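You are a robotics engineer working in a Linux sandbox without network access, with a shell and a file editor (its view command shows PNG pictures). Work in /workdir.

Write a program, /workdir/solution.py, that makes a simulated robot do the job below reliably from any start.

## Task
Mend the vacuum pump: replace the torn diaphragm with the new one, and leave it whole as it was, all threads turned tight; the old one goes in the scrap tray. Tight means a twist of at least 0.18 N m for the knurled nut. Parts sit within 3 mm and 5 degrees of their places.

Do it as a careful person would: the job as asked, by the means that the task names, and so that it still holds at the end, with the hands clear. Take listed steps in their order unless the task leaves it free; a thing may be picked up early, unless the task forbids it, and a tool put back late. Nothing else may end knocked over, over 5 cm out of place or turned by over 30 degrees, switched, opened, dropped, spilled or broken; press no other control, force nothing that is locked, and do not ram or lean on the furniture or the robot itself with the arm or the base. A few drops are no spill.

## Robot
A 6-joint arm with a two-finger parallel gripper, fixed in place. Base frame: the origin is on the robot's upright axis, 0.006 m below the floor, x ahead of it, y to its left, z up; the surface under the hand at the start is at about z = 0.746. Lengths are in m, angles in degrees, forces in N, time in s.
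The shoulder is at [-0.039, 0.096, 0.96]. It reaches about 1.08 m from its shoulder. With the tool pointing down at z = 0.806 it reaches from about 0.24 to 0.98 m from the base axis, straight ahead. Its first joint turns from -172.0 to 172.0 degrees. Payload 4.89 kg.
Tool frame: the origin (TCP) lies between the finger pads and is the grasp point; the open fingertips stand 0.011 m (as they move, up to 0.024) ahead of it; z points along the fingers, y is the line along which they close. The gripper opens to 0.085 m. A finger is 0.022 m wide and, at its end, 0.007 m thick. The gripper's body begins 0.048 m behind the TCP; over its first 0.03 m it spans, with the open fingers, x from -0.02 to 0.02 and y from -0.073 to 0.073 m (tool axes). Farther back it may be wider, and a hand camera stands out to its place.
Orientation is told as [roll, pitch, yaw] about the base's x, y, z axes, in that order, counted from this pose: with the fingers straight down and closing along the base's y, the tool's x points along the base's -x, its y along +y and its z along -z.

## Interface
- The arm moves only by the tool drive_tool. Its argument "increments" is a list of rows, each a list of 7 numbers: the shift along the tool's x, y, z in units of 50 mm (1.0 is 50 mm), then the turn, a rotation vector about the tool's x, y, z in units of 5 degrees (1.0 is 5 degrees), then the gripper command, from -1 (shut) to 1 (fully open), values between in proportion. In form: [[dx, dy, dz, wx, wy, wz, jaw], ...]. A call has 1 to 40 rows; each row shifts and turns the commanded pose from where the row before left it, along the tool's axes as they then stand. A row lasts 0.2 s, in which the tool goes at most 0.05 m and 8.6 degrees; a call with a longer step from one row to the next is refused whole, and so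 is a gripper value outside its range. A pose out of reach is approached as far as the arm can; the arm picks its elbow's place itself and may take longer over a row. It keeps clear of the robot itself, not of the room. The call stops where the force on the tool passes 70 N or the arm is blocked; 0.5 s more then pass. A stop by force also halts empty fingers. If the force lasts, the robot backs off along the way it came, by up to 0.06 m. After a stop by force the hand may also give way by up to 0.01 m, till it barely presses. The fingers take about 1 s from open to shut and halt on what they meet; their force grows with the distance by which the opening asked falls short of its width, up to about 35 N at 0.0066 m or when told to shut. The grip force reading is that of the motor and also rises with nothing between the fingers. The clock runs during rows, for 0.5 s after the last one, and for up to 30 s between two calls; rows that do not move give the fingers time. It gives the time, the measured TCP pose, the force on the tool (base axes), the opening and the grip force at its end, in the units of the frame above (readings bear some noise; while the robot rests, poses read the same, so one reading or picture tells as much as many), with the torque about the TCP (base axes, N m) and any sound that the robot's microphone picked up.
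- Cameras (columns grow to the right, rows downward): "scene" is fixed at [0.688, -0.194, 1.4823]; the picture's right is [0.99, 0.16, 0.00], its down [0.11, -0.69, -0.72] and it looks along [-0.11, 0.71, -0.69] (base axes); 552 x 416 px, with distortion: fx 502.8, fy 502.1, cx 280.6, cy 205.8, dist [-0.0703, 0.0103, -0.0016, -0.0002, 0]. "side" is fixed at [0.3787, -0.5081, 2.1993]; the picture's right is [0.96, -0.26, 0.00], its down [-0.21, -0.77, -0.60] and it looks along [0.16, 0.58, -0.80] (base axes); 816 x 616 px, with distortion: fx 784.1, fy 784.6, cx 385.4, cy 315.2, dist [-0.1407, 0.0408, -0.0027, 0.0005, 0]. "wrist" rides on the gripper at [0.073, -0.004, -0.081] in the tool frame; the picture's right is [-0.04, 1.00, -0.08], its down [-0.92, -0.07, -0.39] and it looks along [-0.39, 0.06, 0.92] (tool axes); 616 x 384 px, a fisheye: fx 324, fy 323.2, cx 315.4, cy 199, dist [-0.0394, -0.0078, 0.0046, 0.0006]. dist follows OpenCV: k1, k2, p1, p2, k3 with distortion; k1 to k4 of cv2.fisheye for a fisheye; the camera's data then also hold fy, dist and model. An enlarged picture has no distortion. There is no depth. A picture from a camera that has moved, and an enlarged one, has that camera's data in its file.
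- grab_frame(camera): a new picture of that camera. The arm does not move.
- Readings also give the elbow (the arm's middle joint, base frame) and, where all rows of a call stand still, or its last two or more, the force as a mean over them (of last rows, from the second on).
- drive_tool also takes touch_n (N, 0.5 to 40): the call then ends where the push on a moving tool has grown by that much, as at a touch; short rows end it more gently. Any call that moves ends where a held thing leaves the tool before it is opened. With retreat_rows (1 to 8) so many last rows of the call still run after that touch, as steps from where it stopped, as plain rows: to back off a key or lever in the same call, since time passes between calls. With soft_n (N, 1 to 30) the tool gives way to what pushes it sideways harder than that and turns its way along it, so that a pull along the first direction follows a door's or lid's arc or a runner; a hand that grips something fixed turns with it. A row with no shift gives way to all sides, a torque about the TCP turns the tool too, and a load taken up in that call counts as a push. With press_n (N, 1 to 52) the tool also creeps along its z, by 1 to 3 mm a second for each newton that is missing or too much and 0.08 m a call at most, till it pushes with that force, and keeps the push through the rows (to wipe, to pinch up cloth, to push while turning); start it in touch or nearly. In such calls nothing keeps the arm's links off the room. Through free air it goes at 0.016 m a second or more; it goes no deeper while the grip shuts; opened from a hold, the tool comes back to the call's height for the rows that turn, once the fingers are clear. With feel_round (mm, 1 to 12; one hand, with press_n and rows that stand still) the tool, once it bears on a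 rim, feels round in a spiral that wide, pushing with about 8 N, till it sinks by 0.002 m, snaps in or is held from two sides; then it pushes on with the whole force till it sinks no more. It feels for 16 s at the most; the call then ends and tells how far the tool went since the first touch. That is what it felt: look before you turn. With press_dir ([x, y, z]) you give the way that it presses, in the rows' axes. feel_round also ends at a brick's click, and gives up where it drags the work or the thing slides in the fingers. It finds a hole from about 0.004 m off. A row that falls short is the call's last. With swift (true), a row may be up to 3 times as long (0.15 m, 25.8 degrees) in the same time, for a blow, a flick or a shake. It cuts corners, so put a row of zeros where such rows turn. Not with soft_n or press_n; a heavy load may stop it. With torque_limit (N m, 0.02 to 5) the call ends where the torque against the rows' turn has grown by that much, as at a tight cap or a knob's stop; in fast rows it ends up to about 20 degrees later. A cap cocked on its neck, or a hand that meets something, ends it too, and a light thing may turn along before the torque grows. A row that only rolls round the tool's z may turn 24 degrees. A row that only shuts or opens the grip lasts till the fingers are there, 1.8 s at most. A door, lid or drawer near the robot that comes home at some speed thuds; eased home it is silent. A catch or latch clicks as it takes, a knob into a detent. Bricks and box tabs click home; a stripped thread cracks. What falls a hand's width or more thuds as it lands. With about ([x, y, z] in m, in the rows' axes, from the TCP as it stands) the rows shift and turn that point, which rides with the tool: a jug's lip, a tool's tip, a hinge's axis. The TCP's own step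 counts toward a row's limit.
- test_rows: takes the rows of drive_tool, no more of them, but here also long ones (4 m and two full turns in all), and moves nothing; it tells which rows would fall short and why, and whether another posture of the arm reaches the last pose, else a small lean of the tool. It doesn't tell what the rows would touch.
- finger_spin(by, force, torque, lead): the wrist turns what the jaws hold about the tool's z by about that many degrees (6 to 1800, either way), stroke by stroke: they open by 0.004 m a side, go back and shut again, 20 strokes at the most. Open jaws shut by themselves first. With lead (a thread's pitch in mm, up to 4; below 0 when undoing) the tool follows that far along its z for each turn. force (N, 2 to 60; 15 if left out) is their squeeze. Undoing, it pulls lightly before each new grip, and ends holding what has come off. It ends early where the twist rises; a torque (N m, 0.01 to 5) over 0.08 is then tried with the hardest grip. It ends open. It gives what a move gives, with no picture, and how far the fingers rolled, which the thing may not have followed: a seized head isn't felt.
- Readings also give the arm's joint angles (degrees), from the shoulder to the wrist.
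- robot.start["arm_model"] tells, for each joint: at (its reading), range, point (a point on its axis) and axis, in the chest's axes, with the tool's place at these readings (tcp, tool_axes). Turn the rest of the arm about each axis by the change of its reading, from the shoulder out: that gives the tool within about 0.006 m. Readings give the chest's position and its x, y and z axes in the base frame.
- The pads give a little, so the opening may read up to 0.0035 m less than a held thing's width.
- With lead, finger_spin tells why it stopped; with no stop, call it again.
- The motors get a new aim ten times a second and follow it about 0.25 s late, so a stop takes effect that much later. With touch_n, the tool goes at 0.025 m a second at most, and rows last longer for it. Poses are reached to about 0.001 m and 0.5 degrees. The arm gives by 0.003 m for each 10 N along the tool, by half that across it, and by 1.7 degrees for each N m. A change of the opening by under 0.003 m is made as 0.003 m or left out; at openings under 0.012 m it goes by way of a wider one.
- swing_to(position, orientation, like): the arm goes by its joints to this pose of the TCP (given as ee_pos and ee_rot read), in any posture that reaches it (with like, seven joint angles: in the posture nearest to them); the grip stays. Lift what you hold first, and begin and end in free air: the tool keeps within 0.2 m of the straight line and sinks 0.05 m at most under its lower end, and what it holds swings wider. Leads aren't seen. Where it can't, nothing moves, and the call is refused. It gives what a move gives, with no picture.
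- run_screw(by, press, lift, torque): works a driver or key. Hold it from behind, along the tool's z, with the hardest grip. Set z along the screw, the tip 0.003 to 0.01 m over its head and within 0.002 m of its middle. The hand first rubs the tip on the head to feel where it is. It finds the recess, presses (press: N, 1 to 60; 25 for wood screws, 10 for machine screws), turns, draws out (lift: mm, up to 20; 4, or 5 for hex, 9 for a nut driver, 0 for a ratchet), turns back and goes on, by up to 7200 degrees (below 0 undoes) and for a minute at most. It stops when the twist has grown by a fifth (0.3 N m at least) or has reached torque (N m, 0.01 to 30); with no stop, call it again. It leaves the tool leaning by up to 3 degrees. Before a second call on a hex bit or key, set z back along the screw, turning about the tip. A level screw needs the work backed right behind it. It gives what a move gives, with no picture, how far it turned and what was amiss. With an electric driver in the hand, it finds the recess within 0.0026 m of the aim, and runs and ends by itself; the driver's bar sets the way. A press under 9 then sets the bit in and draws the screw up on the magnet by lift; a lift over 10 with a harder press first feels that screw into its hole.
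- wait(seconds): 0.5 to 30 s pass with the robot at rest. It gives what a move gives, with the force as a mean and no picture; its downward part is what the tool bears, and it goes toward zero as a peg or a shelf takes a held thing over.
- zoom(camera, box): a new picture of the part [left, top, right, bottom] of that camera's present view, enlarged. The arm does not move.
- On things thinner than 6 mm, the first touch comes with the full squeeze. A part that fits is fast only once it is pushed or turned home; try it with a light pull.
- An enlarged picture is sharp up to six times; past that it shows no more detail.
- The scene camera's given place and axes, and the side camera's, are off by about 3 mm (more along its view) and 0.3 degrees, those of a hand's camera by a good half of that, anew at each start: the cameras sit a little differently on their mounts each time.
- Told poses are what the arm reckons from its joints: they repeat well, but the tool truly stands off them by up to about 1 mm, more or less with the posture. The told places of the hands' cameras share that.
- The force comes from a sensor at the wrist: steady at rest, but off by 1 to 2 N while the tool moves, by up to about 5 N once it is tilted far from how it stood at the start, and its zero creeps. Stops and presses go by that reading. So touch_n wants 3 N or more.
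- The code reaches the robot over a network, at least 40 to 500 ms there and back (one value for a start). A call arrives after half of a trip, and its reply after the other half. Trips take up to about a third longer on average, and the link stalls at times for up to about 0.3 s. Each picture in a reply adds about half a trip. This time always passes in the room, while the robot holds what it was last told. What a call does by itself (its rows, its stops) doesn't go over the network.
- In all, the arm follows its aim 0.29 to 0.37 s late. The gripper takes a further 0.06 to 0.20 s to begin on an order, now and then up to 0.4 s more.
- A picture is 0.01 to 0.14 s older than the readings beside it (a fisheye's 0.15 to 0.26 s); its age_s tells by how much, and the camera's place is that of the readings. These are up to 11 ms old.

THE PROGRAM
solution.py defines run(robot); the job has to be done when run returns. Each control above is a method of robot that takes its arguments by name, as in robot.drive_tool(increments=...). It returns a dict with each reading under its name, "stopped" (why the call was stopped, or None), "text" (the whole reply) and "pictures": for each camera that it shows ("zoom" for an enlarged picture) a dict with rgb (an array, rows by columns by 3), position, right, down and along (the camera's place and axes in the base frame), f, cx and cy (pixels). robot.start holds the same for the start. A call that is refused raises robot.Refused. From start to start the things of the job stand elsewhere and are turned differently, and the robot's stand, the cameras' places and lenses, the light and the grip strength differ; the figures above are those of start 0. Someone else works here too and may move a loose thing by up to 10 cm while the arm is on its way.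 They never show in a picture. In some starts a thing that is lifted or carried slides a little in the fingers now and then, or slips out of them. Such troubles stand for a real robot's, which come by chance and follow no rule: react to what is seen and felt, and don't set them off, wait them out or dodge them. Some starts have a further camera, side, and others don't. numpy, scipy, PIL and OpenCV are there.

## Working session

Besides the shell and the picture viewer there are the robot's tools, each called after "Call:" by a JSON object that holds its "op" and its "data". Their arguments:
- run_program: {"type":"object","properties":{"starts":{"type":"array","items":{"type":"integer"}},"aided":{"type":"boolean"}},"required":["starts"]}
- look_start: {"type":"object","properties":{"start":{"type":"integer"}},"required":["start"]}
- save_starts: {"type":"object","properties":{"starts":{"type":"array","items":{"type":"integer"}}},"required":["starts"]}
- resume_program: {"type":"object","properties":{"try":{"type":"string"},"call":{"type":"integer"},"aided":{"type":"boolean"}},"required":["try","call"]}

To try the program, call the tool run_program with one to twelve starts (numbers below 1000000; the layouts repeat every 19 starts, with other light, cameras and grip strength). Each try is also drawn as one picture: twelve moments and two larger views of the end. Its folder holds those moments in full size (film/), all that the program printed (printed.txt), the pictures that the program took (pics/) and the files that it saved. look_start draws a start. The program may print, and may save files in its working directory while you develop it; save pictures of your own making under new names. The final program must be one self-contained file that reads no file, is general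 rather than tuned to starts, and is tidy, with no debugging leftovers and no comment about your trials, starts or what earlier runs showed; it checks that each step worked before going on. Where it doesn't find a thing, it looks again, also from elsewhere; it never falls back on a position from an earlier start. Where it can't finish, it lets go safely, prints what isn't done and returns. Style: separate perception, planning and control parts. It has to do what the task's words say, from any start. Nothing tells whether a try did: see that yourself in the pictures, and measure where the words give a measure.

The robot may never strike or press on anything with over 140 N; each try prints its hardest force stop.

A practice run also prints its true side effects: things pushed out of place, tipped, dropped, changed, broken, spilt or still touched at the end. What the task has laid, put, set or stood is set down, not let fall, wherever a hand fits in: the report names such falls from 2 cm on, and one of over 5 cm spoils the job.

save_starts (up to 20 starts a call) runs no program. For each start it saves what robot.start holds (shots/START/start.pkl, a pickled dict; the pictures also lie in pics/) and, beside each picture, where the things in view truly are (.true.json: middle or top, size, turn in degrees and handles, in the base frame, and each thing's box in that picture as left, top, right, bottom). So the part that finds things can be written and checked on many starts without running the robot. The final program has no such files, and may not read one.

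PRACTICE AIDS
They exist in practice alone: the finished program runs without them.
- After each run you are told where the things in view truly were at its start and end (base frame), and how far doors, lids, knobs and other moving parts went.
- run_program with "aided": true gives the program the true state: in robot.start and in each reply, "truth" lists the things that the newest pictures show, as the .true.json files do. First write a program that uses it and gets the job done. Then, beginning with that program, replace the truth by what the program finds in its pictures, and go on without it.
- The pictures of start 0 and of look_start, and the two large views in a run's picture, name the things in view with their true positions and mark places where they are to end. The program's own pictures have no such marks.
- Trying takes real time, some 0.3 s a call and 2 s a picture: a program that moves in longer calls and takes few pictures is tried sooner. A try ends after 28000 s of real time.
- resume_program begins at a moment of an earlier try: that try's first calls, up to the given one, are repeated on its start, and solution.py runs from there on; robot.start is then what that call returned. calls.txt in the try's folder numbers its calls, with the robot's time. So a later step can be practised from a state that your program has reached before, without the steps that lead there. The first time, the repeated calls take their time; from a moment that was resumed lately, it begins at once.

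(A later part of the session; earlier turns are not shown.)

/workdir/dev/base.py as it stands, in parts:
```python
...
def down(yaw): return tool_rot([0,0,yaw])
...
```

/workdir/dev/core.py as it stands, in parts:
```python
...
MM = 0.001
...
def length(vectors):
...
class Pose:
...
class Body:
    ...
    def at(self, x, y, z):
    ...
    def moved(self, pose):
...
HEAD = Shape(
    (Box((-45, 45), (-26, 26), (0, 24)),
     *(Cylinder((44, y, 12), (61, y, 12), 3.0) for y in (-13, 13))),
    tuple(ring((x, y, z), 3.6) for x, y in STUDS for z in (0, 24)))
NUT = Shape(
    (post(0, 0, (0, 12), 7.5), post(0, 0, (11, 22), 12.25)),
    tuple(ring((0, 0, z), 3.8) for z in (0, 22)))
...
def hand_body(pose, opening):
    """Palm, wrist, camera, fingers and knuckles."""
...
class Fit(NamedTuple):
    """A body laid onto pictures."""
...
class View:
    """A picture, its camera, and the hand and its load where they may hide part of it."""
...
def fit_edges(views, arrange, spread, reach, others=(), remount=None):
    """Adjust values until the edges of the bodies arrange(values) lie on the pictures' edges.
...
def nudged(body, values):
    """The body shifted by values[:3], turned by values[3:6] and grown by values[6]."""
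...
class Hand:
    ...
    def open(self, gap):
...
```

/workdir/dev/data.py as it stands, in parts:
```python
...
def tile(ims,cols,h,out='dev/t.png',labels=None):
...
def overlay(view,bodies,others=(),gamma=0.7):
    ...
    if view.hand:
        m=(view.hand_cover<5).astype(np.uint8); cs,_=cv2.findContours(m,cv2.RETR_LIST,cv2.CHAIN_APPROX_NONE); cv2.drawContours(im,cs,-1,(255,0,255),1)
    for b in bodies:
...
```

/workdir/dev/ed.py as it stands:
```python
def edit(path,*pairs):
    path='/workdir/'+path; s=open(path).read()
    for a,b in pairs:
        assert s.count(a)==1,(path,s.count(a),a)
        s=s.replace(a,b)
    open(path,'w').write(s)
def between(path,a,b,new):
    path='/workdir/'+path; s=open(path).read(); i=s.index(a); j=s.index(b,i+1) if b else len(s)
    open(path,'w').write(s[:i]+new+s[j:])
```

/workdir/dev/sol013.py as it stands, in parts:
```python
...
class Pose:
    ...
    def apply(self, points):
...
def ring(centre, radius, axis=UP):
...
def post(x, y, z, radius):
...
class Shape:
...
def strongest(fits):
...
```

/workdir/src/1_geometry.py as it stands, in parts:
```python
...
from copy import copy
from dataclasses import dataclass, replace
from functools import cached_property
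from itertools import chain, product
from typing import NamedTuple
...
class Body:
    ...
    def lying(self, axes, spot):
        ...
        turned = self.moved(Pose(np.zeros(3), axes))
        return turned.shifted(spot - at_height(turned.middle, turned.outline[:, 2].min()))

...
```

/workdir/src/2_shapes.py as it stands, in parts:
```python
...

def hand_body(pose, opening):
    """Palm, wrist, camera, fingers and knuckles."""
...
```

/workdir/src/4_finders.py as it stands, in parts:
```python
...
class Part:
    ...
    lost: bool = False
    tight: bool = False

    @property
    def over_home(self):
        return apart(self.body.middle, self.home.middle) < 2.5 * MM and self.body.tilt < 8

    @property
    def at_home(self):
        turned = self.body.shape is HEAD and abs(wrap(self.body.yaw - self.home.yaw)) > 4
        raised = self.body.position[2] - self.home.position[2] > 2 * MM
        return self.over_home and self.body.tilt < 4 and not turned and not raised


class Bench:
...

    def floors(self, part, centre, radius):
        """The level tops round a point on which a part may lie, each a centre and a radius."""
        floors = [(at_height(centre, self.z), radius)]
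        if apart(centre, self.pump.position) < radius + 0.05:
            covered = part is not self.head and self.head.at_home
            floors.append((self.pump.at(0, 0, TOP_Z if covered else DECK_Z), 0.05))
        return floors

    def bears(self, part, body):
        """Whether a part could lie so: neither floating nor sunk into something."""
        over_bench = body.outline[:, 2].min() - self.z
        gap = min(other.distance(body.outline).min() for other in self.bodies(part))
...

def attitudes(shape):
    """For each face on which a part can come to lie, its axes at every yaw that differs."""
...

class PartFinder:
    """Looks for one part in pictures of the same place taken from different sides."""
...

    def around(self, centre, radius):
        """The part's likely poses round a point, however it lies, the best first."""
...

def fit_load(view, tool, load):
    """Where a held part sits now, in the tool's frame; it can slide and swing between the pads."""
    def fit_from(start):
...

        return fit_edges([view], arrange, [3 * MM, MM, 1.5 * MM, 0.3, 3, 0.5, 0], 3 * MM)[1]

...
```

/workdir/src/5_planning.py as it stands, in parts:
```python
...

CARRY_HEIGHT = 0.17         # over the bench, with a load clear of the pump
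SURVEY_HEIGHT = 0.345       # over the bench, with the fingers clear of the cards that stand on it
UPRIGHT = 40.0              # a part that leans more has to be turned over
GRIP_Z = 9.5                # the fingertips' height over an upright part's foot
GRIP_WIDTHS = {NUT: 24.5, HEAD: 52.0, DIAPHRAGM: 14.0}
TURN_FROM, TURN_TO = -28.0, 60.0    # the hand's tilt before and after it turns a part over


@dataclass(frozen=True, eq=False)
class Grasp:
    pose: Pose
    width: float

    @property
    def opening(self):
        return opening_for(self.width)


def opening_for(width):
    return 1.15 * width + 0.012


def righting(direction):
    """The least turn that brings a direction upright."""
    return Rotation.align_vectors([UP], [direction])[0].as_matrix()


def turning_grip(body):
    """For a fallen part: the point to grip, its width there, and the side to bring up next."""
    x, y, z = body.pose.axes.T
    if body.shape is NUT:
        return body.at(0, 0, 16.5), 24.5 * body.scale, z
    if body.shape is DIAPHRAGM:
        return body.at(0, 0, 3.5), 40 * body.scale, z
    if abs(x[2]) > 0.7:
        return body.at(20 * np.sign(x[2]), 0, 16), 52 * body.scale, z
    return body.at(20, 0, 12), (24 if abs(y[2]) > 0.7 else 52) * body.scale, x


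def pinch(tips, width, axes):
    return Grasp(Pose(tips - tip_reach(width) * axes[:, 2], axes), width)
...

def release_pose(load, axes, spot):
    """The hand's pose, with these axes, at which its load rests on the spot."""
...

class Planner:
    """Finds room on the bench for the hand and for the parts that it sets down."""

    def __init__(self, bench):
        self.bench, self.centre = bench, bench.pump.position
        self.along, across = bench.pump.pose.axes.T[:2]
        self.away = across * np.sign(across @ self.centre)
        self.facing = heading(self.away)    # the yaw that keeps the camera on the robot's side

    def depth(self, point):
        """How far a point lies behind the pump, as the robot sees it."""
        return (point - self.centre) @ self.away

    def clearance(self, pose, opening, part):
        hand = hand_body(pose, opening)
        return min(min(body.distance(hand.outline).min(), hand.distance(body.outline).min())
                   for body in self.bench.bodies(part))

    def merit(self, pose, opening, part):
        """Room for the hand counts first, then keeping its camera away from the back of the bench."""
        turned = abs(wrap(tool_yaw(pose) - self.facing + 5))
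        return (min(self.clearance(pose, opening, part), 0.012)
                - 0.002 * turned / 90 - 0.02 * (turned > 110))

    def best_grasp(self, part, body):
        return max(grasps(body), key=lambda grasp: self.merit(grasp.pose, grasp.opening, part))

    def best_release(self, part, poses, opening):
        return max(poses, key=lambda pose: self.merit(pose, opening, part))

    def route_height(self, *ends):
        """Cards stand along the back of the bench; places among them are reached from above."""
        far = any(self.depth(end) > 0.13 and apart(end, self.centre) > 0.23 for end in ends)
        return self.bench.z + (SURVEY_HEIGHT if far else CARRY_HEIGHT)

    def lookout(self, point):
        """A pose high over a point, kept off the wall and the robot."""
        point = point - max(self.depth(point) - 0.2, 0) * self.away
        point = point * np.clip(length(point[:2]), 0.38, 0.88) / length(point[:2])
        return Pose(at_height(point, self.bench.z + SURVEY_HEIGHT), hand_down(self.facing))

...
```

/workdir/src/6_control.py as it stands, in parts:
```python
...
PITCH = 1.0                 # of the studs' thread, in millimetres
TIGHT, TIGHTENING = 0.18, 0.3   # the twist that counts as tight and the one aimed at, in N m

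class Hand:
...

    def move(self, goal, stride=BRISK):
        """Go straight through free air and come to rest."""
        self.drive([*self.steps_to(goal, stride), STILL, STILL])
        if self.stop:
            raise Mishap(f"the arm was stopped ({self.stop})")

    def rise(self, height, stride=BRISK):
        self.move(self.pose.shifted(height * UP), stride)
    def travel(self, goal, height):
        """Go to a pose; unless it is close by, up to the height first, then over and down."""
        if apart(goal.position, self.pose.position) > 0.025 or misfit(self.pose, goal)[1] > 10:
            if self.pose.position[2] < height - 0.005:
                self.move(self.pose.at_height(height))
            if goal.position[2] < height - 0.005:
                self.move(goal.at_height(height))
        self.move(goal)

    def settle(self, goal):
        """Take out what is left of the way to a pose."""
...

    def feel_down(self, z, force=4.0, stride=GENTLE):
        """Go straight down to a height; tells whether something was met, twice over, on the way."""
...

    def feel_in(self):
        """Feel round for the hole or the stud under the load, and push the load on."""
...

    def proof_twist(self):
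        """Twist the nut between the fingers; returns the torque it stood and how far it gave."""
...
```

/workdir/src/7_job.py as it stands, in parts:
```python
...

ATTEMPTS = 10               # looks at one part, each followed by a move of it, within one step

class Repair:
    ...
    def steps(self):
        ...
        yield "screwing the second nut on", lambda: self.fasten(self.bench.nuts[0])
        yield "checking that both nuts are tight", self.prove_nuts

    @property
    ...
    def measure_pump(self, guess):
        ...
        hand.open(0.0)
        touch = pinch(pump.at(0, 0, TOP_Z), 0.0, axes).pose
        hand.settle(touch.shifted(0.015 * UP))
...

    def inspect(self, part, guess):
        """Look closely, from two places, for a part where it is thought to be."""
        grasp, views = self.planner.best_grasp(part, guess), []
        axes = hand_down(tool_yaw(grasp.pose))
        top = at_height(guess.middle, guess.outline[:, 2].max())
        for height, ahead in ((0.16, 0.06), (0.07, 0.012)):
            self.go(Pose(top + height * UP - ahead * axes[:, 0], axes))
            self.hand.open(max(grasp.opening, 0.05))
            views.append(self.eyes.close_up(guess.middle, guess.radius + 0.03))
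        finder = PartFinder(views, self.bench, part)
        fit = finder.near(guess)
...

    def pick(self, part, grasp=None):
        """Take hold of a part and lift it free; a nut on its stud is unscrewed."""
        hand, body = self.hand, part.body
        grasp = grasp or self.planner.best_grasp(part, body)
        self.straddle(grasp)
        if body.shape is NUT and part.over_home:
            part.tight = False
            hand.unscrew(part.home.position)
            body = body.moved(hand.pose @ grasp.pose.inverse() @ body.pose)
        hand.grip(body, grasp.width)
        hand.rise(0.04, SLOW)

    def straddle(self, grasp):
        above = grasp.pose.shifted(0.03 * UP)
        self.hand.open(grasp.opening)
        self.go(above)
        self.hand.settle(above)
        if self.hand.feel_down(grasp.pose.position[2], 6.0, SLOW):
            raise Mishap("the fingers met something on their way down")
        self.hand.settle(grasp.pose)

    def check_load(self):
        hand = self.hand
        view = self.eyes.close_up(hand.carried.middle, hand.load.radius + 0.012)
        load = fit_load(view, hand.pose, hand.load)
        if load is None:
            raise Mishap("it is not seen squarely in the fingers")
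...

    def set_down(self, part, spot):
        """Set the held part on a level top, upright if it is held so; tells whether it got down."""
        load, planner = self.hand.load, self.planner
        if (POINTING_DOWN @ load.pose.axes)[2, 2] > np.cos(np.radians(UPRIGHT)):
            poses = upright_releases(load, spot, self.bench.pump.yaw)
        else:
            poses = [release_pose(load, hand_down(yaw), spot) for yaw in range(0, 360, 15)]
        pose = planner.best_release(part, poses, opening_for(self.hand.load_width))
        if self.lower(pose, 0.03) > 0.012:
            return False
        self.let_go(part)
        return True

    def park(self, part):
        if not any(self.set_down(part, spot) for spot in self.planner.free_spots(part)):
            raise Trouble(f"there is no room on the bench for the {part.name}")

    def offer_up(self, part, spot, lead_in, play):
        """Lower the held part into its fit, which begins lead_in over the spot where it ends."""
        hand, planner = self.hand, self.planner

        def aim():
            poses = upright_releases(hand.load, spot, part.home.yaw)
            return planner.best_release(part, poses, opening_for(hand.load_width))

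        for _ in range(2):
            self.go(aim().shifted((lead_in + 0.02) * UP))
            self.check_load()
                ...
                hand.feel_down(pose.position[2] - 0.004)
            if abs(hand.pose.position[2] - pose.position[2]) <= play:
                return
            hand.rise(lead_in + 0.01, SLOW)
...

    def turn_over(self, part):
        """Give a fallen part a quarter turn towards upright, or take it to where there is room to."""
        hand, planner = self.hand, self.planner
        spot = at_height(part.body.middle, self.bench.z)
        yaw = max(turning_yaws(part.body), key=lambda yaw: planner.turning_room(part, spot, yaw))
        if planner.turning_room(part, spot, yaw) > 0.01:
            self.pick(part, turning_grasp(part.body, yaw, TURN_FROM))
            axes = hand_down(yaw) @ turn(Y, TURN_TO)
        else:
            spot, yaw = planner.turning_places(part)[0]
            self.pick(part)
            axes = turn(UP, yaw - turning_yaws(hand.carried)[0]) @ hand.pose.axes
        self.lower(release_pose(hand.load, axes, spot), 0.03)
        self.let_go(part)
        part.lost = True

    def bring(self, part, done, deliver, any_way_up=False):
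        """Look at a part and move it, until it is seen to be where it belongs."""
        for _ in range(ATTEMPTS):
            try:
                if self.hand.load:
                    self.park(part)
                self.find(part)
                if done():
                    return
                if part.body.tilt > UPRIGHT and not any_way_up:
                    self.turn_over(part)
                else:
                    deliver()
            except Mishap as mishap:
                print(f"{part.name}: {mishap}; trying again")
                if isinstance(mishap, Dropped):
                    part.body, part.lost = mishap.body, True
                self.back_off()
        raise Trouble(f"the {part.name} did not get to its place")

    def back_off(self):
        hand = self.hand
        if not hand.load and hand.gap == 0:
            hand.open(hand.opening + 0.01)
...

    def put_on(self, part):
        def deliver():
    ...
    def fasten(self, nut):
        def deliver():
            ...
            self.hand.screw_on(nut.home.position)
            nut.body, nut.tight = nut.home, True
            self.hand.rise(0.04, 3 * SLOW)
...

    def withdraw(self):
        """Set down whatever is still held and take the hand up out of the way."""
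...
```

```bash
cd /workdir && cat > dev/f6.py <<'E'
import sys,pickle
sys.path.insert(0,'dev')
from core import *
import core
D=pickle.load(open('dev/loads_a.pkl','rb'))+pickle.load(open('dev/loads_b.pkl','rb'))
def err(body,d):
    key={'NUT':'nut','HEAD':'head','DIAPHRAGM':'new diaph'}[d['shape']]
    c=body.at(8,0,12) if body.shape is HEAD else body.at(0,0,11.3 if body.shape is NUT else 10)
    T=[t for t in d['truth'] if key in t['name'] and 'centre' in t]
    t=min(T,key=lambda t:length(np.array(t['centre'])-c))
    return [*((c-t['centre'])*1000@d['tool'][1]),body.tilt-t['tilt']]
for shape in ('NUT','DIAPHRAGM','HEAD'):
  for name,spread in (('prior',None),('now',[3*MM,MM,1.5*MM,.3,3,.5,0]),('grow',[3*MM,MM,1.5*MM,.3,3,.5,.03]),('grow2',[2*MM,MM,1*MM,.3,1.5,.5,.03]),('noswing',[2*MM,MM,1*MM,.3,.3,.5,.03])):
    E=[]
    for d in D:
        if d['shape']!=shape: continue
        tool=Pose(*d['tool']); v=View(dict(d['pic'],rgb=cv2.imdecode(d['pic']['rgb'],1)),None,[hand_body(tool,d['opening'])]); v.camera=Pose(*d['cam'])
        load=Body(getattr(core,shape),Pose(*d['load'][:2]),d['load'][2])
        def arrange(values):
            b=nudged(load,values); return [b.moved(tool@b.pose)]
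        if spread: vals,fit=fit_edges([v],arrange,spread,3*MM)
        else: vals,fit=np.zeros(7),Fit(0,arrange(np.zeros(7))[0],0)
        E.append(err(fit.body,d)+[fit.support,vals[6]*100])
    E=np.array(E); print(shape,name.ljust(8),len(E),'mean',E.mean(0).round(2),'sd',E.std(0).round(2))
E
python dev/f6.py
```

```text
NUT prior    30 mean [-0.37  0.01  1.55 -0.07  0.    0.  ] sd [0.61 0.55 0.76 0.43 0.   0.  ]
NUT now      30 mean [-0.53  0.15  1.    1.27  0.89  0.  ] sd [0.57 0.5  0.55 0.93 0.05 0.  ]
NUT grow     30 mean [-0.74  0.15  1.31  1.32  0.89  0.46] sd [0.55 0.5  0.62 0.97 0.04 0.5 ]
NUT grow2    30 mean [-0.63  0.14  1.35  0.44  0.84  0.82] sd [0.58 0.5  0.66 0.58 0.02 0.49]
NUT noswing  30 mean [-0.74  0.14  1.37 -0.06  0.86  0.58] sd [0.52 0.5  0.65 0.44 0.03 0.5 ]
DIAPHRAGM prior    8 mean [-0.02 -0.23 -0.05 -0.29  0.    0.  ] sd [0.44 0.73 1.7  0.78 0.   0.  ]
DIAPHRAGM now      8 mean [-0.34 -0.05  0.44  0.29  0.85  0.  ] sd [0.29 0.53 1.84 0.86 0.15 0.  ]
DIAPHRAGM grow     8 mean [-0.09 -0.05  0.01  0.23  0.86 -0.28] sd [0.38 0.53 1.88 1.11 0.13 0.78]
DIAPHRAGM grow2    8 mean [-0.07 -0.05 -0.03  0.15  0.85 -0.25] sd [0.42 0.53 1.83 1.06 0.13 0.83]
DIAPHRAGM noswing  8 mean [-0.09 -0.07 -0.08 -0.25  0.86  0.07] sd [0.41 0.53 1.81 0.79 0.13 0.72]
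HEAD prior    8 mean [-0.06 -0.4   1.04  0.2   0.    0.  ] sd [0.47 0.57 0.4  0.11 0.   0.  ]
HEAD now      8 mean [ 0.04 -0.22  0.99  0.35  0.85  0.  ] sd [0.52 0.43 0.43 0.17 0.02 0.  ]
HEAD grow     8 mean [ 0.   -0.22  1.04  0.35  0.85  0.05] sd [0.6  0.44 0.37 0.17 0.02 0.22]
HEAD grow2    8 mean [-0.   -0.22  1.04  0.35  0.85  0.05] sd [0.61 0.44 0.38 0.17 0.02 0.24]
HEAD noswing  8 mean [-0.   -0.22  1.04  0.34  0.85  0.06] sd [0.61 0.44 0.38 0.16 0.02 0.24]
```

```bash
cd /workdir && cat > dev/f7.py <<'E'
exec(open('dev/f6.py').read().split('for shape in')[0])
V=[]
for d in D:
    if d['shape']!='NUT': continue
    tool=Pose(*d['tool']); v=View(dict(d['pic'],rgb=cv2.imdecode(d['pic']['rgb'],1)),None,[hand_body(tool,d['opening'])]); v.camera=Pose(*d['cam']); V.append((d,tool,v))
res=[]
for top,bot,r,bore in product((22,23),(10,11,12),(12,12.25,12.5),(3.8,)):
    NUT=Shape((post(0, 0, (0, bot+1), 7.5), post(0, 0, (bot, top), r)),tuple(ring((0, 0, z), bore) for z in (0, top)))
    E=[]
    for d,tool,v in V[::2]:
        load=Body(NUT,Pose(*d['load'][:2]),d['load'][2])
        def arrange(values):
            b=nudged(load,values); return [b.moved(tool@b.pose)]
        vals,fit=fit_edges([v],arrange,[3*MM,MM,1.5*MM,.3,3,.5,0],3*MM)
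        E.append(err(fit.body,d)+[fit.support,vals[4]])
    E=np.array(E); print(top,bot,r,bore,E.mean(0).round(2),E.std(0).round(2)[[0,2,5]])
from data import tile
def ov(view,b):
    im=view.rgb.astype(np.uint8).copy()
    p,_=view.visible_edges(b); w=b.pose.apply(b.scale*p)
    for u in view.project(w)[view.sees(w)][::2]: cv2.circle(im,(int(round(u[0]*16)),int(round(u[1]*16))),10,(0,255,0),-1,cv2.LINE_AA,4)
    return im
tile([ov(v,(lambda b:b.moved(tool@b.pose))(fit_load(v,tool,Body(core.NUT,Pose(*d['load'][:2]),d['load'][2])))) for d,tool,v in V[::10]],3,400)
E
python dev/f7.py; sed -i 's/view.hand_cover/view.cover/' dev/data.py
```

```text
22 10 12 3.8 [-0.89  0.13  1.02  1.24  0.94 -1.53] [0.41 0.56 0.29]
22 10 12.25 3.8 [-1.66  0.1   2.05  0.53  0.95 -0.82] [0.4  0.51 0.28]
22 10 12.5 3.8 [-2.3   0.08  2.92  0.22  0.96 -0.33] [0.39 0.6  0.54]
22 11 12 3.8 [-0.33  0.13  0.5   0.95  0.83 -0.93] [1.07 0.98 0.99]
22 11 12.25 3.8 [-0.51  0.12  0.91  1.2   0.9  -1.  ] [0.6  0.6  1.46]
22 11 12.5 3.8 [-1.41  0.1   2.03  1.2   0.92 -0.88] [0.49 0.54 1.3 ]
22 12 12 3.8 [-1.07  0.12  1.21  1.31  0.77 -1.6 ] [0.41 0.56 0.29]
22 12 12.25 3.8 [-0.2   0.14  0.63  0.94  0.8  -0.95] [1.26 1.38 1.28]
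22 12 12.5 3.8 [-0.13  0.11  0.85  0.46  0.82 -0.23] [0.85 0.79 0.91]
23 10 12 3.8 [-1.72  0.1   2.69  2.19  0.92 -2.48] [0.63 0.57 0.56]
23 10 12.25 3.8 [-2.27  0.09  3.53  1.43  0.92 -1.59] [0.94 0.82 0.84]
23 10 12.5 3.8 [-2.57  0.09  4.04  1.16  0.87 -0.84] [1.16 1.08 1.36]
23 11 12 3.8 [-0.4   0.13  1.54  0.64  0.85 -0.92] [0.68 0.64 0.65]
23 11 12.25 3.8 [-1.32  0.1   2.68  0.5   0.87 -0.55] [0.74 0.66 0.84]
23 11 12.5 3.8 [-2.02  0.09  3.4   1.18  0.86 -0.99] [0.76 0.94 1.67]
23 12 12 3.8 [0.89 0.14 0.35 0.49 0.82 0.32] [1.   0.82 0.89]
23 12 12.25 3.8 [0.12 0.13 1.33 0.87 0.83 0.26] [0.64 0.6  1.26]
23 12 12.5 3.8 [-0.78  0.11  2.38  1.01  0.83  0.02] [0.47 0.49 1.54]
```

View /workdir/dev/t.png

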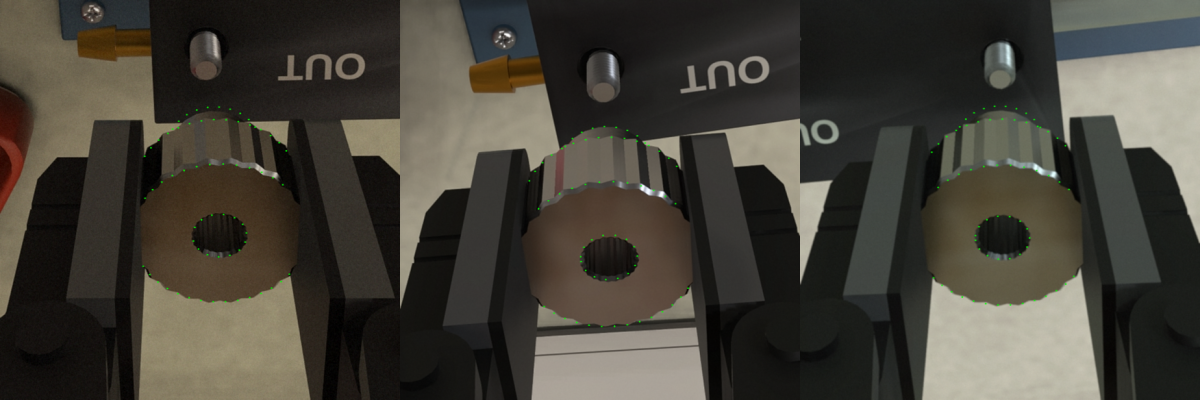

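```bash
cd /workdir && python - <<'E'
import sys,pickle; sys.path.insert(0,'dev')
from data import tile
ims=[pickle.load(open(f'shots/{i}/start.pkl','rb'))['pictures']['scene']['rgb'] for i in range(0,19)]
tile(ims,5,290,labels=list(range(19)))
E
```

```text
(no output)
```

View /workdir/dev/t.png

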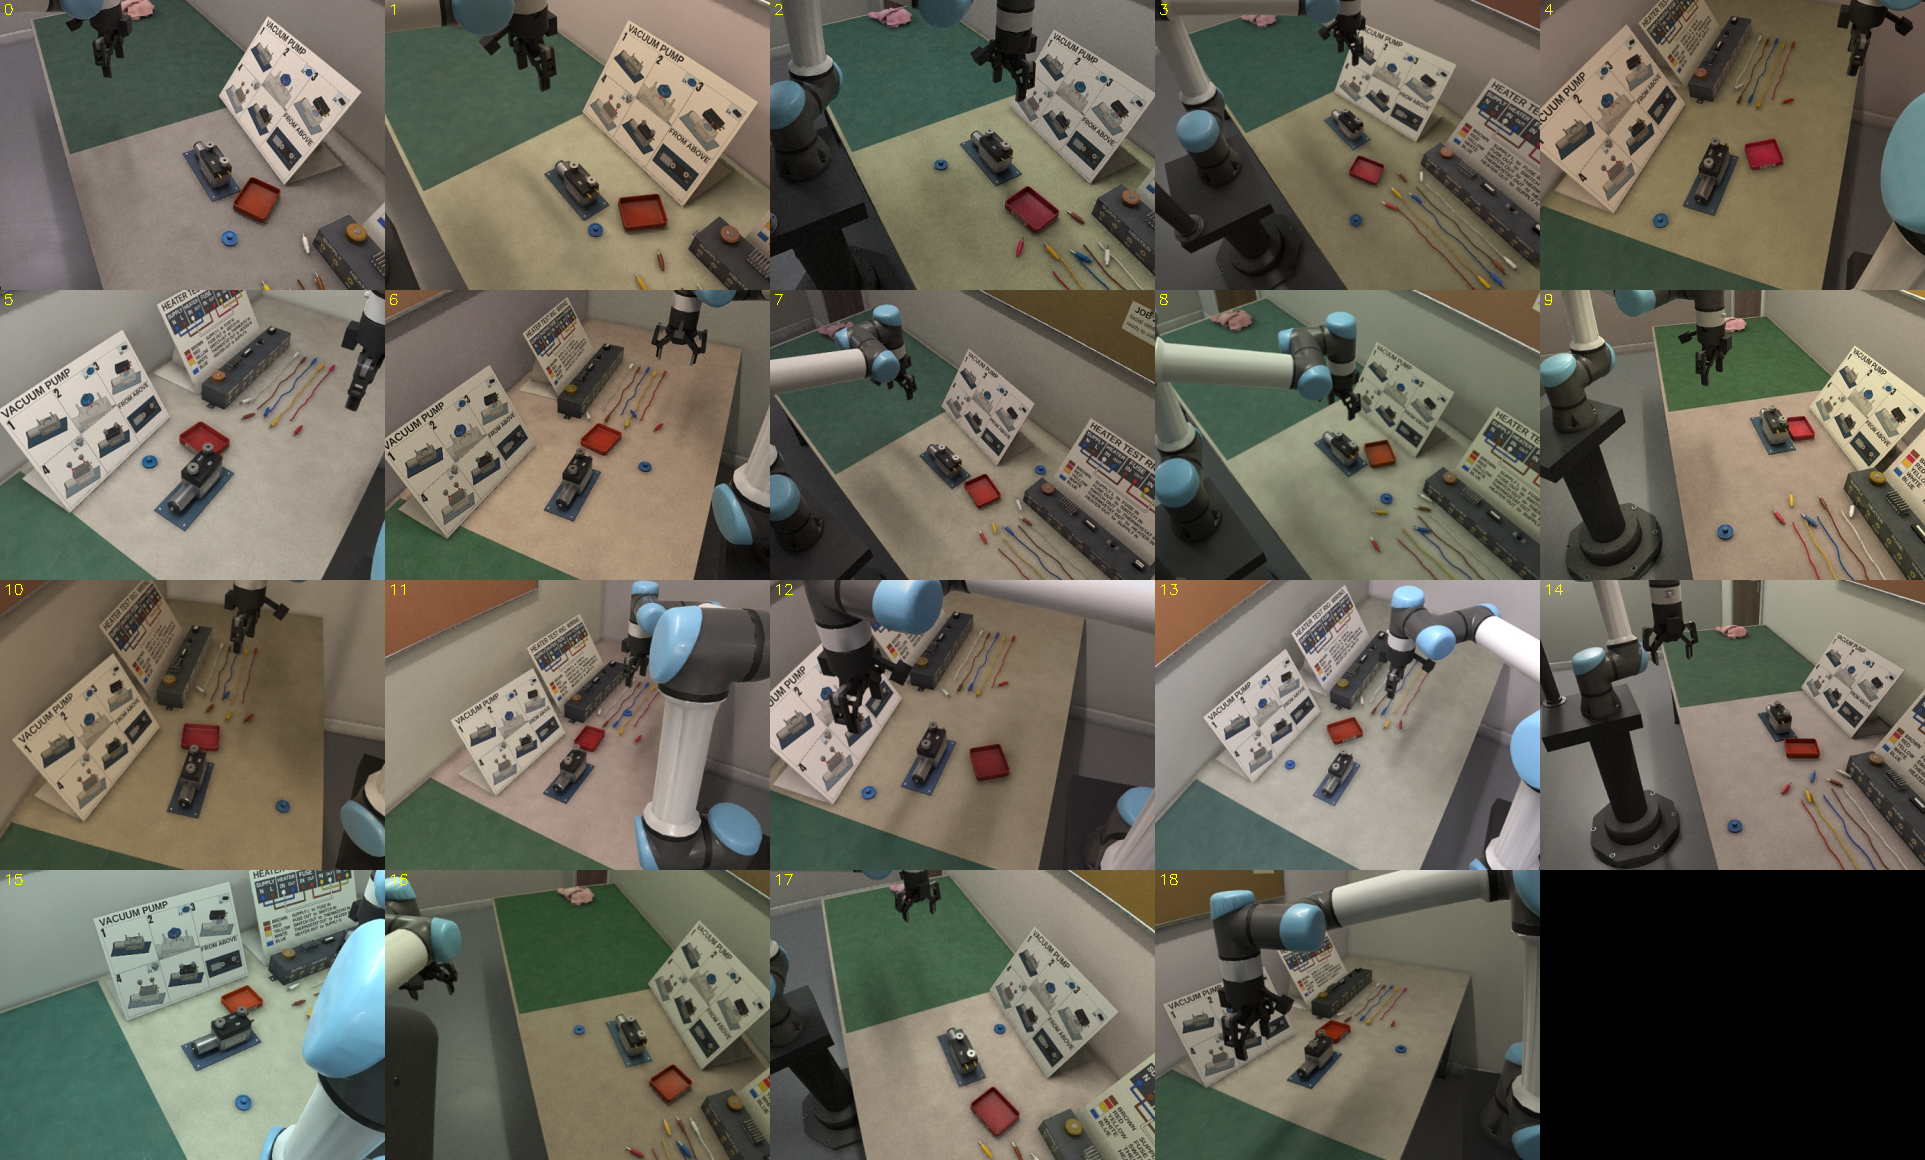

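```bash
cd /workdir && cp -r src dev/src013 && for s in 1 3 5 7 8 10 12 16 17; do awk '/screwing the first/{f=1} f && /^# inspect/' runs/013_start$s/printed.txt | grep -o 'home \[[^]]*\] tilt [0-9.]*' | awk -F'[][,]' '$4>-20{printf "%s ", $0}'; echo; done
python - <<'E'
import sys; sys.path.insert(0,'dev')
from ed import *
edit('src/1_geometry.py',
("from dataclasses import dataclass, replace\nfrom functools import cached_property\n","from dataclasses import dataclass, field, replace\nfrom functools import cached_property, lru_cache\n"))
between('src/2_shapes.py','def hand_body',None,'''@lru_cache(maxsize=8)
def hand_shape(opening):
    """Palm, wrist, camera, fingers and knuckles."""
    gap, tip = opening / MM / 2, tip_reach(opening) / MM
    solids = [Box((-20, 20), (-45 - 0.7 * gap, 45 + 0.7 * gap), (-80, -48)),
              post(0, 0, (-170, -78), 45), post(0, 0, (-300, -170), 62),
              Box((35, 105), (-25, 25), (-125, -85))]
    for side in (-1, 1):
        solids += [Box((-11.5, 11.5), (side * gap, side * (gap + 8)), (tip - 39, tip)),
                   Box((-9, 9), (side * gap, side * (gap + 15)), (tip - 39, tip - 6)),
                   Box((-20, 20), (side * gap, side * (gap + 36)), (-50, tip - 36))]
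    return Shape(tuple(solids))


def hand_body(pose, opening):
    return Body(hand_shape(opening), pose)


''')
edit('src/4_finders.py',
("    tight: bool = False\n","    settled: bool = False   # last set down by the hand, not fallen\n    tight: bool = False\n    missed: list = field(default_factory=list)      # grasps that did not get hold of it\n"),
("[3 * MM, MM, 1.5 * MM, 0.3, 3, 0.5, 0]","[3 * MM, MM, 1.5 * MM, 0.3, 1.8, 0.5, 0]"))
between('src/4_finders.py','    def floors','    def bears','''    def floors(self, part, centre, radius):
        """The level tops round a point on which a part may lie, each a centre and a radius."""
        tops = [self.pump.at(0, 0, DECK_Z)]
        if part is not self.head:
            tops = [self.head.body.top] + tops * (not self.head.at_home)
        return [(at_height(centre, self.z), radius),
                *((top, 0.05) for top in tops if apart(centre, top) < radius + 0.05)]

''')
edit('src/1_geometry.py',("    @property\n    def radius(self):","    @property\n    def top(self):\n        return at_height(self.middle, self.outline[:, 2].max())\n\n    @property\n    def foot(self):\n        return at_height(self.middle, self.outline[:, 2].min())\n\n    @property\n    def radius(self):"),
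("turned.shifted(spot - at_height(turned.middle, turned.outline[:, 2].min()))","turned.shifted(spot - turned.foot)"))
edit('src/4_finders.py',("over_bench = body.outline[:, 2].min() - self.z","over_bench = body.foot[2] - self.z"))
between('src/4_finders.py','def attitudes','class PartFinder','''# How a part may lean, each way as an axis, an angle and the step between yaws that look different.
LYING = {HEAD: [(Y, 0, 8), (Y, 180, 10), (Y, -90, 15), (X, 90, 10), (X, -90, 10)],
         NUT: [(Y, 0, 360), (Y, 180, 360), (Y, 90, 20), (Y, 66, 20)],
         DIAPHRAGM: [(Y, 0, 360), (Y, 180, 360), (Y, 138, 20), (Y, 25, 40), (Y, 90, 20)]}
PROPPED = {HEAD: [(axis, quarter + lean, 12) for axis in (X, Y)
                  for quarter in (0, 90, 180, 270) for lean in (22, 45, 68)],
           NUT: [(Y, lean, 20) for lean in (22, 45, 112, 135, 158)],
           DIAPHRAGM: [(Y, lean, 20) for lean in (45, 68, 112, 160)]}


def attitudes(axis, lean, step):
    return [turn(UP, yaw) @ turn(axis, lean) for yaw in range(0, 360, step)]


''')
between('src/4_finders.py','    def around','def fit_load','''    def places(self, centre, radius):
        """Spots round a point where one of the pictures shows something like the part."""
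        body, spacing = self.part.home, 0.04 + self.size
        for view, (floor, reach) in product(self.views, self.bench.floors(self.part, centre, radius)):
            plan = self.plan(view, floor + 0.012 * UP, reach)
            rough = [plan.match(body.lying(axes, spot), 0.6 * spacing)
                     for spot in grid(floor, reach, spacing)
                     for way in LYING[body.shape] for axes in attitudes(*way)]
            for fit in distinct(rough, self.size)[:4]:
                yield plan, at_height(fit.body.middle, floor[2])

    def around(self, centre, radius):
        """The part's likely poses round a point, however it lies, the best first."""
        body, places = self.part.home, list(self.places(centre, radius))
        fits = [self.confirm(body.shifted(rise * MM * UP)) for rise in (0, 4, 8, 12)]
        for ways in (LYING[body.shape], PROPPED[body.shape]):
            for plan, spot in places:
                matches = [strongest(plan.match(body.lying(axes, spot), self.size, self.others)
                                     for axes in attitudes(*way)) for way in ways]
                fits += [self.confirm(match.body) for match in distinct(matches, 0)[:5]]
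            if strongest(fits).support > CERTAIN:
                break
        return [fit for fit in distinct(fits, self.size) if fit.support > LIKELY]


''')
between('src/5_planning.py','CARRY_HEIGHT =','def release_pose','''CARRY_HEIGHT = 0.17         # over the bench, with a load clear of the pump
SURVEY_HEIGHT = 0.345       # over the bench, with the fingers clear of the cards that stand on it
UPRIGHT = 40.0              # a part that leans more has to be turned over
LEANS = (0, -15, 15, -30, 30)       # of the hand, about the line along which it closes
TURN_FROM, TURN_BY = -28.0, 88.0    # the hand's lean before it turns a part over, and its full swing


class Hold(NamedTuple):
    """Where the pads can bear on a part as it lies."""

    point: np.ndarray
    width: float
    lines: list             # along which the fingers may close
    floor: float            # the height that the fingertips have to stay above
    side: np.ndarray        # the side to bring up next


class Grasp(NamedTuple):
    pose: Pose
    width: float
    lean: float = 0.0

    @property
    def opening(self):
        return opening_for(self.width)

    def resembles(self, other):
        _, across, along = np.diag(self.pose.axes.T @ other.pose.axes)
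        return misfit(self.pose, other.pose)[0] < 0.01 and abs(across) > 0.9 and along > 0.98


def opening_for(width):
    return 1.15 * width + 0.012


def righting(direction):
    """The least turn that brings a direction upright."""
    return Rotation.align_vectors([UP], [direction])[0].as_matrix()


def hold_on_head(body):
    """A head on its back or its side is stood on its blunt end before it is laid down."""
    x, y, z = body.pose.axes.T
    across, width = (z, 24) if abs(y[2]) > 0.7 else (y, 52)
    if body.tilt < UPRIGHT:
        point, side = (0, 0, 14), z
    elif body.tilt < 130 and across is y:
        point, side = (20 * np.sign(x[2]), 0, 16), z
    else:
        point, side = (20, 0, 12), x
    return Hold(body.at(*point), width * body.scale, [across, -across], body.foot[2], side)


def hold_on(body):
    if body.shape is HEAD:
        return hold_on_head(body)
    axis, floor = body.pose.axes[:, 2], body.foot[2]
    if body.shape is NUT:
        height, width = (14 if body.tilt < UPRIGHT else 16.5), 24.5
    elif body.tilt < UPRIGHT:
        height, width, floor = 14, 14, body.at(0, 0, 8)[2]
    else:
        height, width = 3.5, 40
    level = turn(UP, heading(axis)) @ Y
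    lines = [turn(axis, angle) @ level for angle in range(0, 360, 15)]
    return Hold(body.at(0, 0, height), width * body.scale,
                [line for line in lines if abs(line[2]) < 0.55], floor, axis)


def pinch(tips, width, axes):
    """The hand's pose with its fingertips, that far apart, at a point."""
    return Pose(tips - tip_reach(width) * axes[:, 2], axes)


def grasps(body, leans=LEANS):
    """The ways to take a part from above."""
    hold = hold_on(body)
    up = body.pose.axes[:, 2] if 5 < body.tilt < UPRIGHT else UP
    for across, lean in product(hold.lines, leans):
        if abs(across[2]) < 0.09:
            across = unit(at_height(across, 0))
        ahead = unit(np.cross(up, across))
        square = np.column_stack([ahead, across, np.cross(ahead, across)])
        axes = square @ turn(Y, lean)
        tips = hold.point + 4.5 * MM * axes[:, 2]
        lowest = tips[2] - np.abs(axes[2, :2]) @ [12 * MM, opening_for(hold.width) / 2 + 8 * MM]
        tips = tips - np.clip(hold.floor - lowest, 0, 7 * MM) * square[:, 2]
        yield Grasp(pinch(tips, hold.width, axes), hold.width, lean)


def turning_grasps(body):
    """Grasps of a fallen part, each with the hand's axes once it has brought the next side up."""
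    side = hold_on(body).side
    angle = min(length(turn_vector(righting(side))), TURN_BY)
    for grasp in grasps(body, [TURN_FROM]):
        across = grasp.pose.axes[:, 1]
        if abs(across[2]) < 0.2 and (turn(across, angle) @ side)[2] > side[2] + 0.1:
            yield grasp, grasp.pose.axes @ turn(Y, angle)


''')
between('src/5_planning.py','class Planner',None,'''class Planner:
    """Finds room on the bench for the hand and for the parts that it sets down."""

    def __init__(self, bench):
        self.bench, self.centre = bench, bench.pump.position
        self.along, across = bench.pump.pose.axes.T[:2]
        self.away = across * np.sign(across @ self.centre)
        self.facing = heading(self.away)    # the yaw that keeps the camera on the robot's side

    def depth(self, point):
        """How far a point lies behind the pump, as the robot sees it."""
        return (point - self.centre) @ self.away

    def clearance(self, pose, opening, part):
        hand = hand_body(pose, opening)
        outline = hand.outline
        return min(min(body.distance(outline).min(), hand.distance(body.outline).min())
                   for body in self.bench.bodies(part))

    def merit(self, pose, opening, part):
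        """Room for the hand counts first, then keeping its camera off the back of the bench."""
        room = self.clearance(pose, opening, part)
        turned = abs(wrap(tool_yaw(pose) - self.facing + 5))
        return (min(room, 0.012) + 10 * min(room - MM, 0)
                - 0.002 * turned / 90 - 0.02 * (turned > 110))

    def best_grasp(self, part, body):
        """The hand leans only where it has to, and does not try again what has failed."""
        def merit(grasp):
            slant = length(grasp.pose.axes[:2, 2])
            return (self.merit(grasp.pose, grasp.opening, part)
                    - 0.012 * bool(grasp.lean) - 0.02 * slant - 0.5 * max(slant - 0.6, 0)
                    - 0.02 * abs(grasp.pose.axes[2, 1])
                    - 0.03 * sum(map(grasp.resembles, part.missed)))

        return max(grasps(body), key=merit)

    def best_release(self, part, poses, opening):
        return max(poses, key=lambda pose: self.merit(pose, opening, part))

    def route_height(self, *ends):
        """Cards stand along the back of the bench; places among them are reached from above."""
        far = any(self.depth(end) > 0.13 and apart(end, self.centre) > 0.23 for end in ends)
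        return self.bench.z + (SURVEY_HEIGHT if far else CARRY_HEIGHT)

    def lookout(self, point):
        """A pose high over a point, kept off the wall and the robot."""
        point = point - max(self.depth(point) - 0.2, 0) * self.away
        point = point * np.clip(length(point[:2]), 0.38, 0.88) / length(point[:2])
        return Pose(at_height(point, self.bench.z + SURVEY_HEIGHT), hand_down(self.facing))

    def viewpoints(self, part, body, opening):
        """A high and a low pose from which the hand's camera has a part in plain sight."""
        def in_sight(swing):
            eye = body.top + 0.2 * UP + 0.1 * hand_down(yaw + swing)[:, 0]
            hidden = [other.hides(body.outline, eye) for other in self.bench.bodies(part)]
            return -np.any(hidden, axis=0).mean() - abs(swing) / 600

        yaw = tool_yaw(self.best_grasp(part, body).pose)
        axes = hand_down(yaw + max((0, -90, 90, 180), key=in_sight))
        for height, ahead in ((0.16, 0.06), (0.07, 0.012)):
            pose = Pose(body.top + height * UP - ahead * axes[:, 0], axes)
            while self.clearance(pose, opening, part) < 0.01:
                pose = pose.shifted(0.01 * UP)
            yield pose

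    def free_spots(self, part):
        """Places between the pump and the robot where a part can be set down, the best first."""
        spots = self.bench.bare_spots
        gaps = [body.distance(spots + 3 * MM * UP) for body in self.bench.bodies(part)]
        room = np.min([self.bench.bare_reach, *gaps], axis=0)
        handy = self.centre - 0.13 * self.away
        cost = length(spots - handy) + 10 * np.maximum(part.home.radius + 0.035 - room, 0)
        usable = ((room > part.home.radius + 0.005) & (self.depth(spots) < -0.08)
                  & (length(spots[:, :2]) > 0.33))
        chosen = []
        while usable.any() and len(chosen) < 8:
            chosen.append(spots[usable][cost[usable].argmin()])
            usable &= length(spots - chosen[-1]) > 0.05
        if not chosen:
            raise Trouble(f"there is no room on the bench for the {part.name}")
        return chosen

    def turning_room(self, part, spot, yaw):
        """The hand's clearance while it tilts over a spot; it must tilt across the arm's plane."""
        if abs(abs(wrap(yaw - heading(spot))) - 90) > 20 or self.depth(spot) > -0.07:
            return -1.0
        place = at_height(spot, self.bench.z + 0.025)
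        return min(self.clearance(Pose(place, hand_down(yaw) @ turn(Y, lean)), 0.06, part)
                   for lean in (TURN_FROM, TURN_FROM + TURN_BY))

    def turn_in_place(self, part):
        """A grasp and the hand's later axes that turn a part where it lies, if there is room to."""
        def room(move):
            return self.turning_room(part, part.body.middle, tool_yaw(move[0].pose))

        move = max(turning_grasps(part.body), key=room, default=None)
        on_bench = part.body.foot[2] < self.bench.z + 0.01
        fresh = move and not any(map(move[0].resembles, part.missed))
        return move if fresh and on_bench and room(move) > 0.01 else None

    def turning_place(self, part):
        """The spot and the hand's yaw with the most room to turn a part over."""
        places = [(spot, heading(spot) + side) for spot in self.free_spots(part) for side in (-90, 90)]
        return max(places, key=lambda place: min(self.turning_room(part, *place), 0.04))


''')
edit('src/6_control.py',
("TIGHT, TIGHTENING = 0.18, 0.3   # the twist that counts as tight and the one aimed at, in N m","TIGHTENING, PROOF = 0.3, 0.25   # the twist that nuts are given, and tested with, in N m"),
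('''    def move(self, goal, stride=BRISK):
        """Go straight through free air and come to rest."""
        self.drive([*self.steps_to(goal, stride), STILL, STILL])
''','''    def move(self, goal, stride=BRISK, **limits):
        """Go straight through free air and come to rest."""
        self.drive([*self.steps_to(goal, stride), STILL, STILL], **limits)
'''),
('''    def rise(self, height, stride=BRISK):''','''    def creep(self, goal, stride=SLOW):
        """Move where something might be in the way, ready to stop at a touch."""
        self.move(goal, stride, touch_n=10.0)

    def rise(self, height, stride=BRISK):'''),
('''            if goal.position[2] < height - 0.005:
                self.move(goal.at_height(height))
        self.move(goal)
''','''            if low:
                self.move(goal.at_height(height))
        (self.creep if low else self.move)(goal)
'''),
('''then over and down."""
''','''then over and down."""
        low = goal.position[2] < height - 0.005
'''))
between('src/6_control.py','    def feel_down','    def feel_in','''    def feel_to(self, goal, force=4.0, stride=GENTLE):
        """Go straight to a pose; tells whether something was met, twice over, on the way."""
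        left = np.inf
        for _ in range(6):
            self.drive(self.steps_to(goal, stride), touch_n=force)
            before, left = left, self.pose.position[2] - goal.position[2]
            if not self.stop or before - left < 0.7 * MM:
                break
            stride = GENTLE
        return bool(self.stop)

    def feel_down(self, z, stride=GENTLE):
        return self.feel_to(self.pose.at_height(z), stride=stride)

''')
between('src/6_control.py','    def proof_twist',None,'''    def stands_twist(self):
        """Whether the nut between the fingers stands the test twist without turning on."""
        gap, self.gap = self.gap, 0.0
        self.drive([STILL])
        self.drive([[0, 0, 0, 0, 0, 0.3]] * 40, torque_limit=PROOF)
        stands = "torque grew" in self.stop
        self.open(gap)
        return stands


''')
edit('src/7_job.py',
("ATTEMPTS = 10 ","ATTEMPTS = 18 "),
("touch = pinch(pump.at(0, 0, TOP_Z), 0.0, axes).pose","touch = pinch(pump.at(0, 0, TOP_Z), 0.0, axes)"),
('''        yield "checking that both nuts are tight", self.prove_nuts
''','''        yield "testing that the first nut is tight", lambda: self.prove(self.bench.nuts[1])
        yield "testing that the second nut is tight", lambda: self.prove(self.bench.nuts[0])
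        yield "seeing that the torn diaphragm is still in the tray", self.scrap_torn
'''))
between('src/7_job.py','    def inspect','        finder = ','''    def inspect(self, part, guess):
        """Look closely, from two places, for a part where it is thought to be."""
        opening, views = max(opening_for(hold_on(guess).width), 0.05), []
        for pose in self.planner.viewpoints(part, guess, opening):
            self.go(pose)
            self.hand.open(opening)
            views.append(self.eyes.close_up(guess.middle, guess.radius + 0.03))
''')
between('src/7_job.py','    def pick','    def check_load','''    def pick(self, part, grasp=None):
        """Take hold of a part and lift it free; a nut on its stud is unscrewed."""
        hand, body = self.hand, part.body
        grasp = grasp or self.planner.best_grasp(part, body)
        part.missed.append(grasp)
        self.straddle(grasp)
        if body.shape is NUT and part.over_home:
            hand.unscrew(part.home.position)
            body = body.moved(hand.pose @ grasp.pose.inverse() @ body.pose)
        hand.grip(body, grasp.width)
        part.missed, part.settled = [], False
        way_out = UP if part.over_home else -grasp.pose.axes[:, 2]
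        hand.move(hand.pose.shifted(0.04 * way_out), SLOW)

    def straddle(self, grasp):
        """Bring the open fingers in along their length, to either side of a part."""
        hand = self.hand
        before = grasp.pose.shifted(-(0.07 if grasp.lean else 0.03) * grasp.pose.axes[:, 2])
        hand.open(grasp.opening)
        self.go(before)
        hand.settle(before)
        if hand.feel_to(grasp.pose, 6.0, SLOW) and misfit(hand.pose, grasp.pose)[0] > 2 * MM:
            raise Mishap("the fingers met something on their way down")
        hand.settle(grasp.pose)

''')
between('src/7_job.py','    def set_down','    def offer_up','''    def set_down(self, part, spot):
        """Set the held part on a level top, upright if it is held so; tells whether it got down."""
        hand, load = self.hand, self.hand.load
        if (POINTING_DOWN @ load.pose.axes)[2, 2] > np.cos(np.radians(UPRIGHT)):
            poses = upright_releases(load, spot, self.bench.pump.yaw)
        else:
            poses = [release_pose(load, turn(UP, yaw) @ hand.pose.axes, spot)
                     for yaw in range(0, 360, 15)]
        return self.release(part, poses)

    def release(self, part, poses):
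        """Let go at the best of these poses, if the part gets down to it."""
        pose = self.planner.best_release(part, poses, opening_for(self.hand.load_width))
        if self.lower(pose, 0.03) > 0.012:
            return False
        self.let_go(part)
        return True

    def park(self, part):
        if not any(self.set_down(part, spot) for spot in self.planner.free_spots(part)):
            raise Trouble(f"the {part.name} does not get down onto the bench")

    def set_aside(self, part):
        self.pick(part)
        self.park(part)

''')
edit('src/7_job.py',
("            if abs(hand.pose.position[2] - pose.position[2]) <= play:\n","            if -5.5 * MM < hand.pose.position[2] - pose.position[2] <= play:\n"))
between('src/7_job.py','    def turn_over','    def back_off','''    def turn_over(self, part):
        """Give a fallen part a quarter turn towards upright, or take it where there is room to."""
        hand, planner, spot = self.hand, self.planner, part.body.foot
        move = planner.turn_in_place(part)
        if move:
            self.pick(part, move[0])
            poses = [release_pose(hand.load, move[1], spot)]
            hand.creep(poses[0].shifted(0.03 * UP), GENTLE)
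        else:
            spot, yaw = planner.turning_place(part)
            self.pick(part)
            swings = [yaw - tool_yaw(grasp.pose) for grasp, _ in turning_grasps(hand.carried)]
            poses = [release_pose(hand.load, turn(UP, swing) @ hand.pose.axes, spot)
                     for swing in swings or [0]]
        self.release(part, poses)

    def bring(self, part, done, deliver, any_way_up=False):
        """Look at a part and move it, until it is seen to be where it belongs."""
        for _ in range(ATTEMPTS):
            try:
                if self.hand.load:
                    self.park(part)
                self.find(part)
                if done():
                    return
                if any_way_up:
                    deliver()
                elif part.body.tilt >= UPRIGHT:
                    self.turn_over(part)
                elif self.planner.best_grasp(part, part.body).lean:
                    self.set_aside(part)
                else:
                    deliver()
            except Mishap as mishap:
                print(f"{part.name}: {mishap}; trying again")
                self.back_off(part, mishap)
        raise Trouble(f"the {part.name} did not get to its place")

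''')
between('src/7_job.py','    def back_off','    def put_on','''    def back_off(self, part, mishap):
        """Note where a part was lost, and take the hand a little way out of the trouble."""
        hand = self.hand
        if isinstance(mishap, Dropped):
            part.body, part.lost = mishap.body, True
        if not hand.load and hand.gap == 0:
            hand.open(hand.opening + 0.01)
        try:
            hand.rise(0.03, SLOW)
        except Dropped as dropped:
            self.back_off(part, dropped)

    # ---- the steps

    def take_off(self, part):
        self.look_for_room()
        self.bring(part, lambda: part.body.foot[2] < self.bench.z + 0.01,
                   lambda: self.set_aside(part), any_way_up=True)

    def scrap_torn(self):
        bench, torn = self.bench, self.bench.torn

        def in_tray():
            if torn.settled:
                self.find_tray()
            return torn.settled and bench.in_tray(torn)

        def deliver():
            self.pick(torn)
            self.find_tray()
            if not self.set_down(torn, bench.tray.at(0, 0, TRAY_FLOOR)):
                raise Mishap("it does not get down into the tray")

        self.bring(torn, in_tray, deliver, any_way_up=True)

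''')
between('src/7_job.py','            nut.body, nut.tight = ','    def withdraw','''            nut.body = nut.home
            self.hand.rise(0.04, 3 * SLOW)

        self.bring(nut, lambda: nut.at_home, deliver)

    def prove(self, nut):
        def twist():
            self.straddle(self.planner.best_grasp(nut, nut.home))
            nut.tight = self.hand.stands_twist()
            if not nut.tight:
                self.hand.screw_on(nut.home.position)
            self.hand.rise(0.04, 3 * SLOW)

        self.bring(nut, lambda: nut.tight and nut.at_home, twist)

''')
E
./build.sh dev
```

```text
home [0.4, 0.3, -0.8] tilt 0.0 home [-0.2, 0.7, -1.2] tilt 0.0 
home [0.3, 0.1, -0.6] tilt 0.0 home [0.1, 0.3, -0.2] tilt 0.0 
home [0.7, 0.1, -2.1] tilt 0.0 home [0.2, 0.5, -1.2] tilt 0.0 
home [-0.2, 0.6, -1.3] tilt 0.0 home [-0.5, 0.6, -2.0] tilt 0.0 
home [0.2, 0.6, -2.6] tilt 0.0 home [-0.2, 0.3, -0.5] tilt 0.0 
home [-0.1, 0.5, -1.2] tilt 0.0 home [-0.2, 0.1, -1.5] tilt 0.0 
home [0.4, 0.4, -1.4] tilt 0.0 home [0.1, 0.5, -1.1] tilt 0.0 
home [0.4, 0.0, -0.2] tilt 0.0 home [0.1, 0.5, -0.4] tilt 0.0 
home [-0.3, -0.2, -0.2] tilt 0.0 home [-0.3, -0.1, 0.3] tilt 0.0 
1735 solution.py
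```

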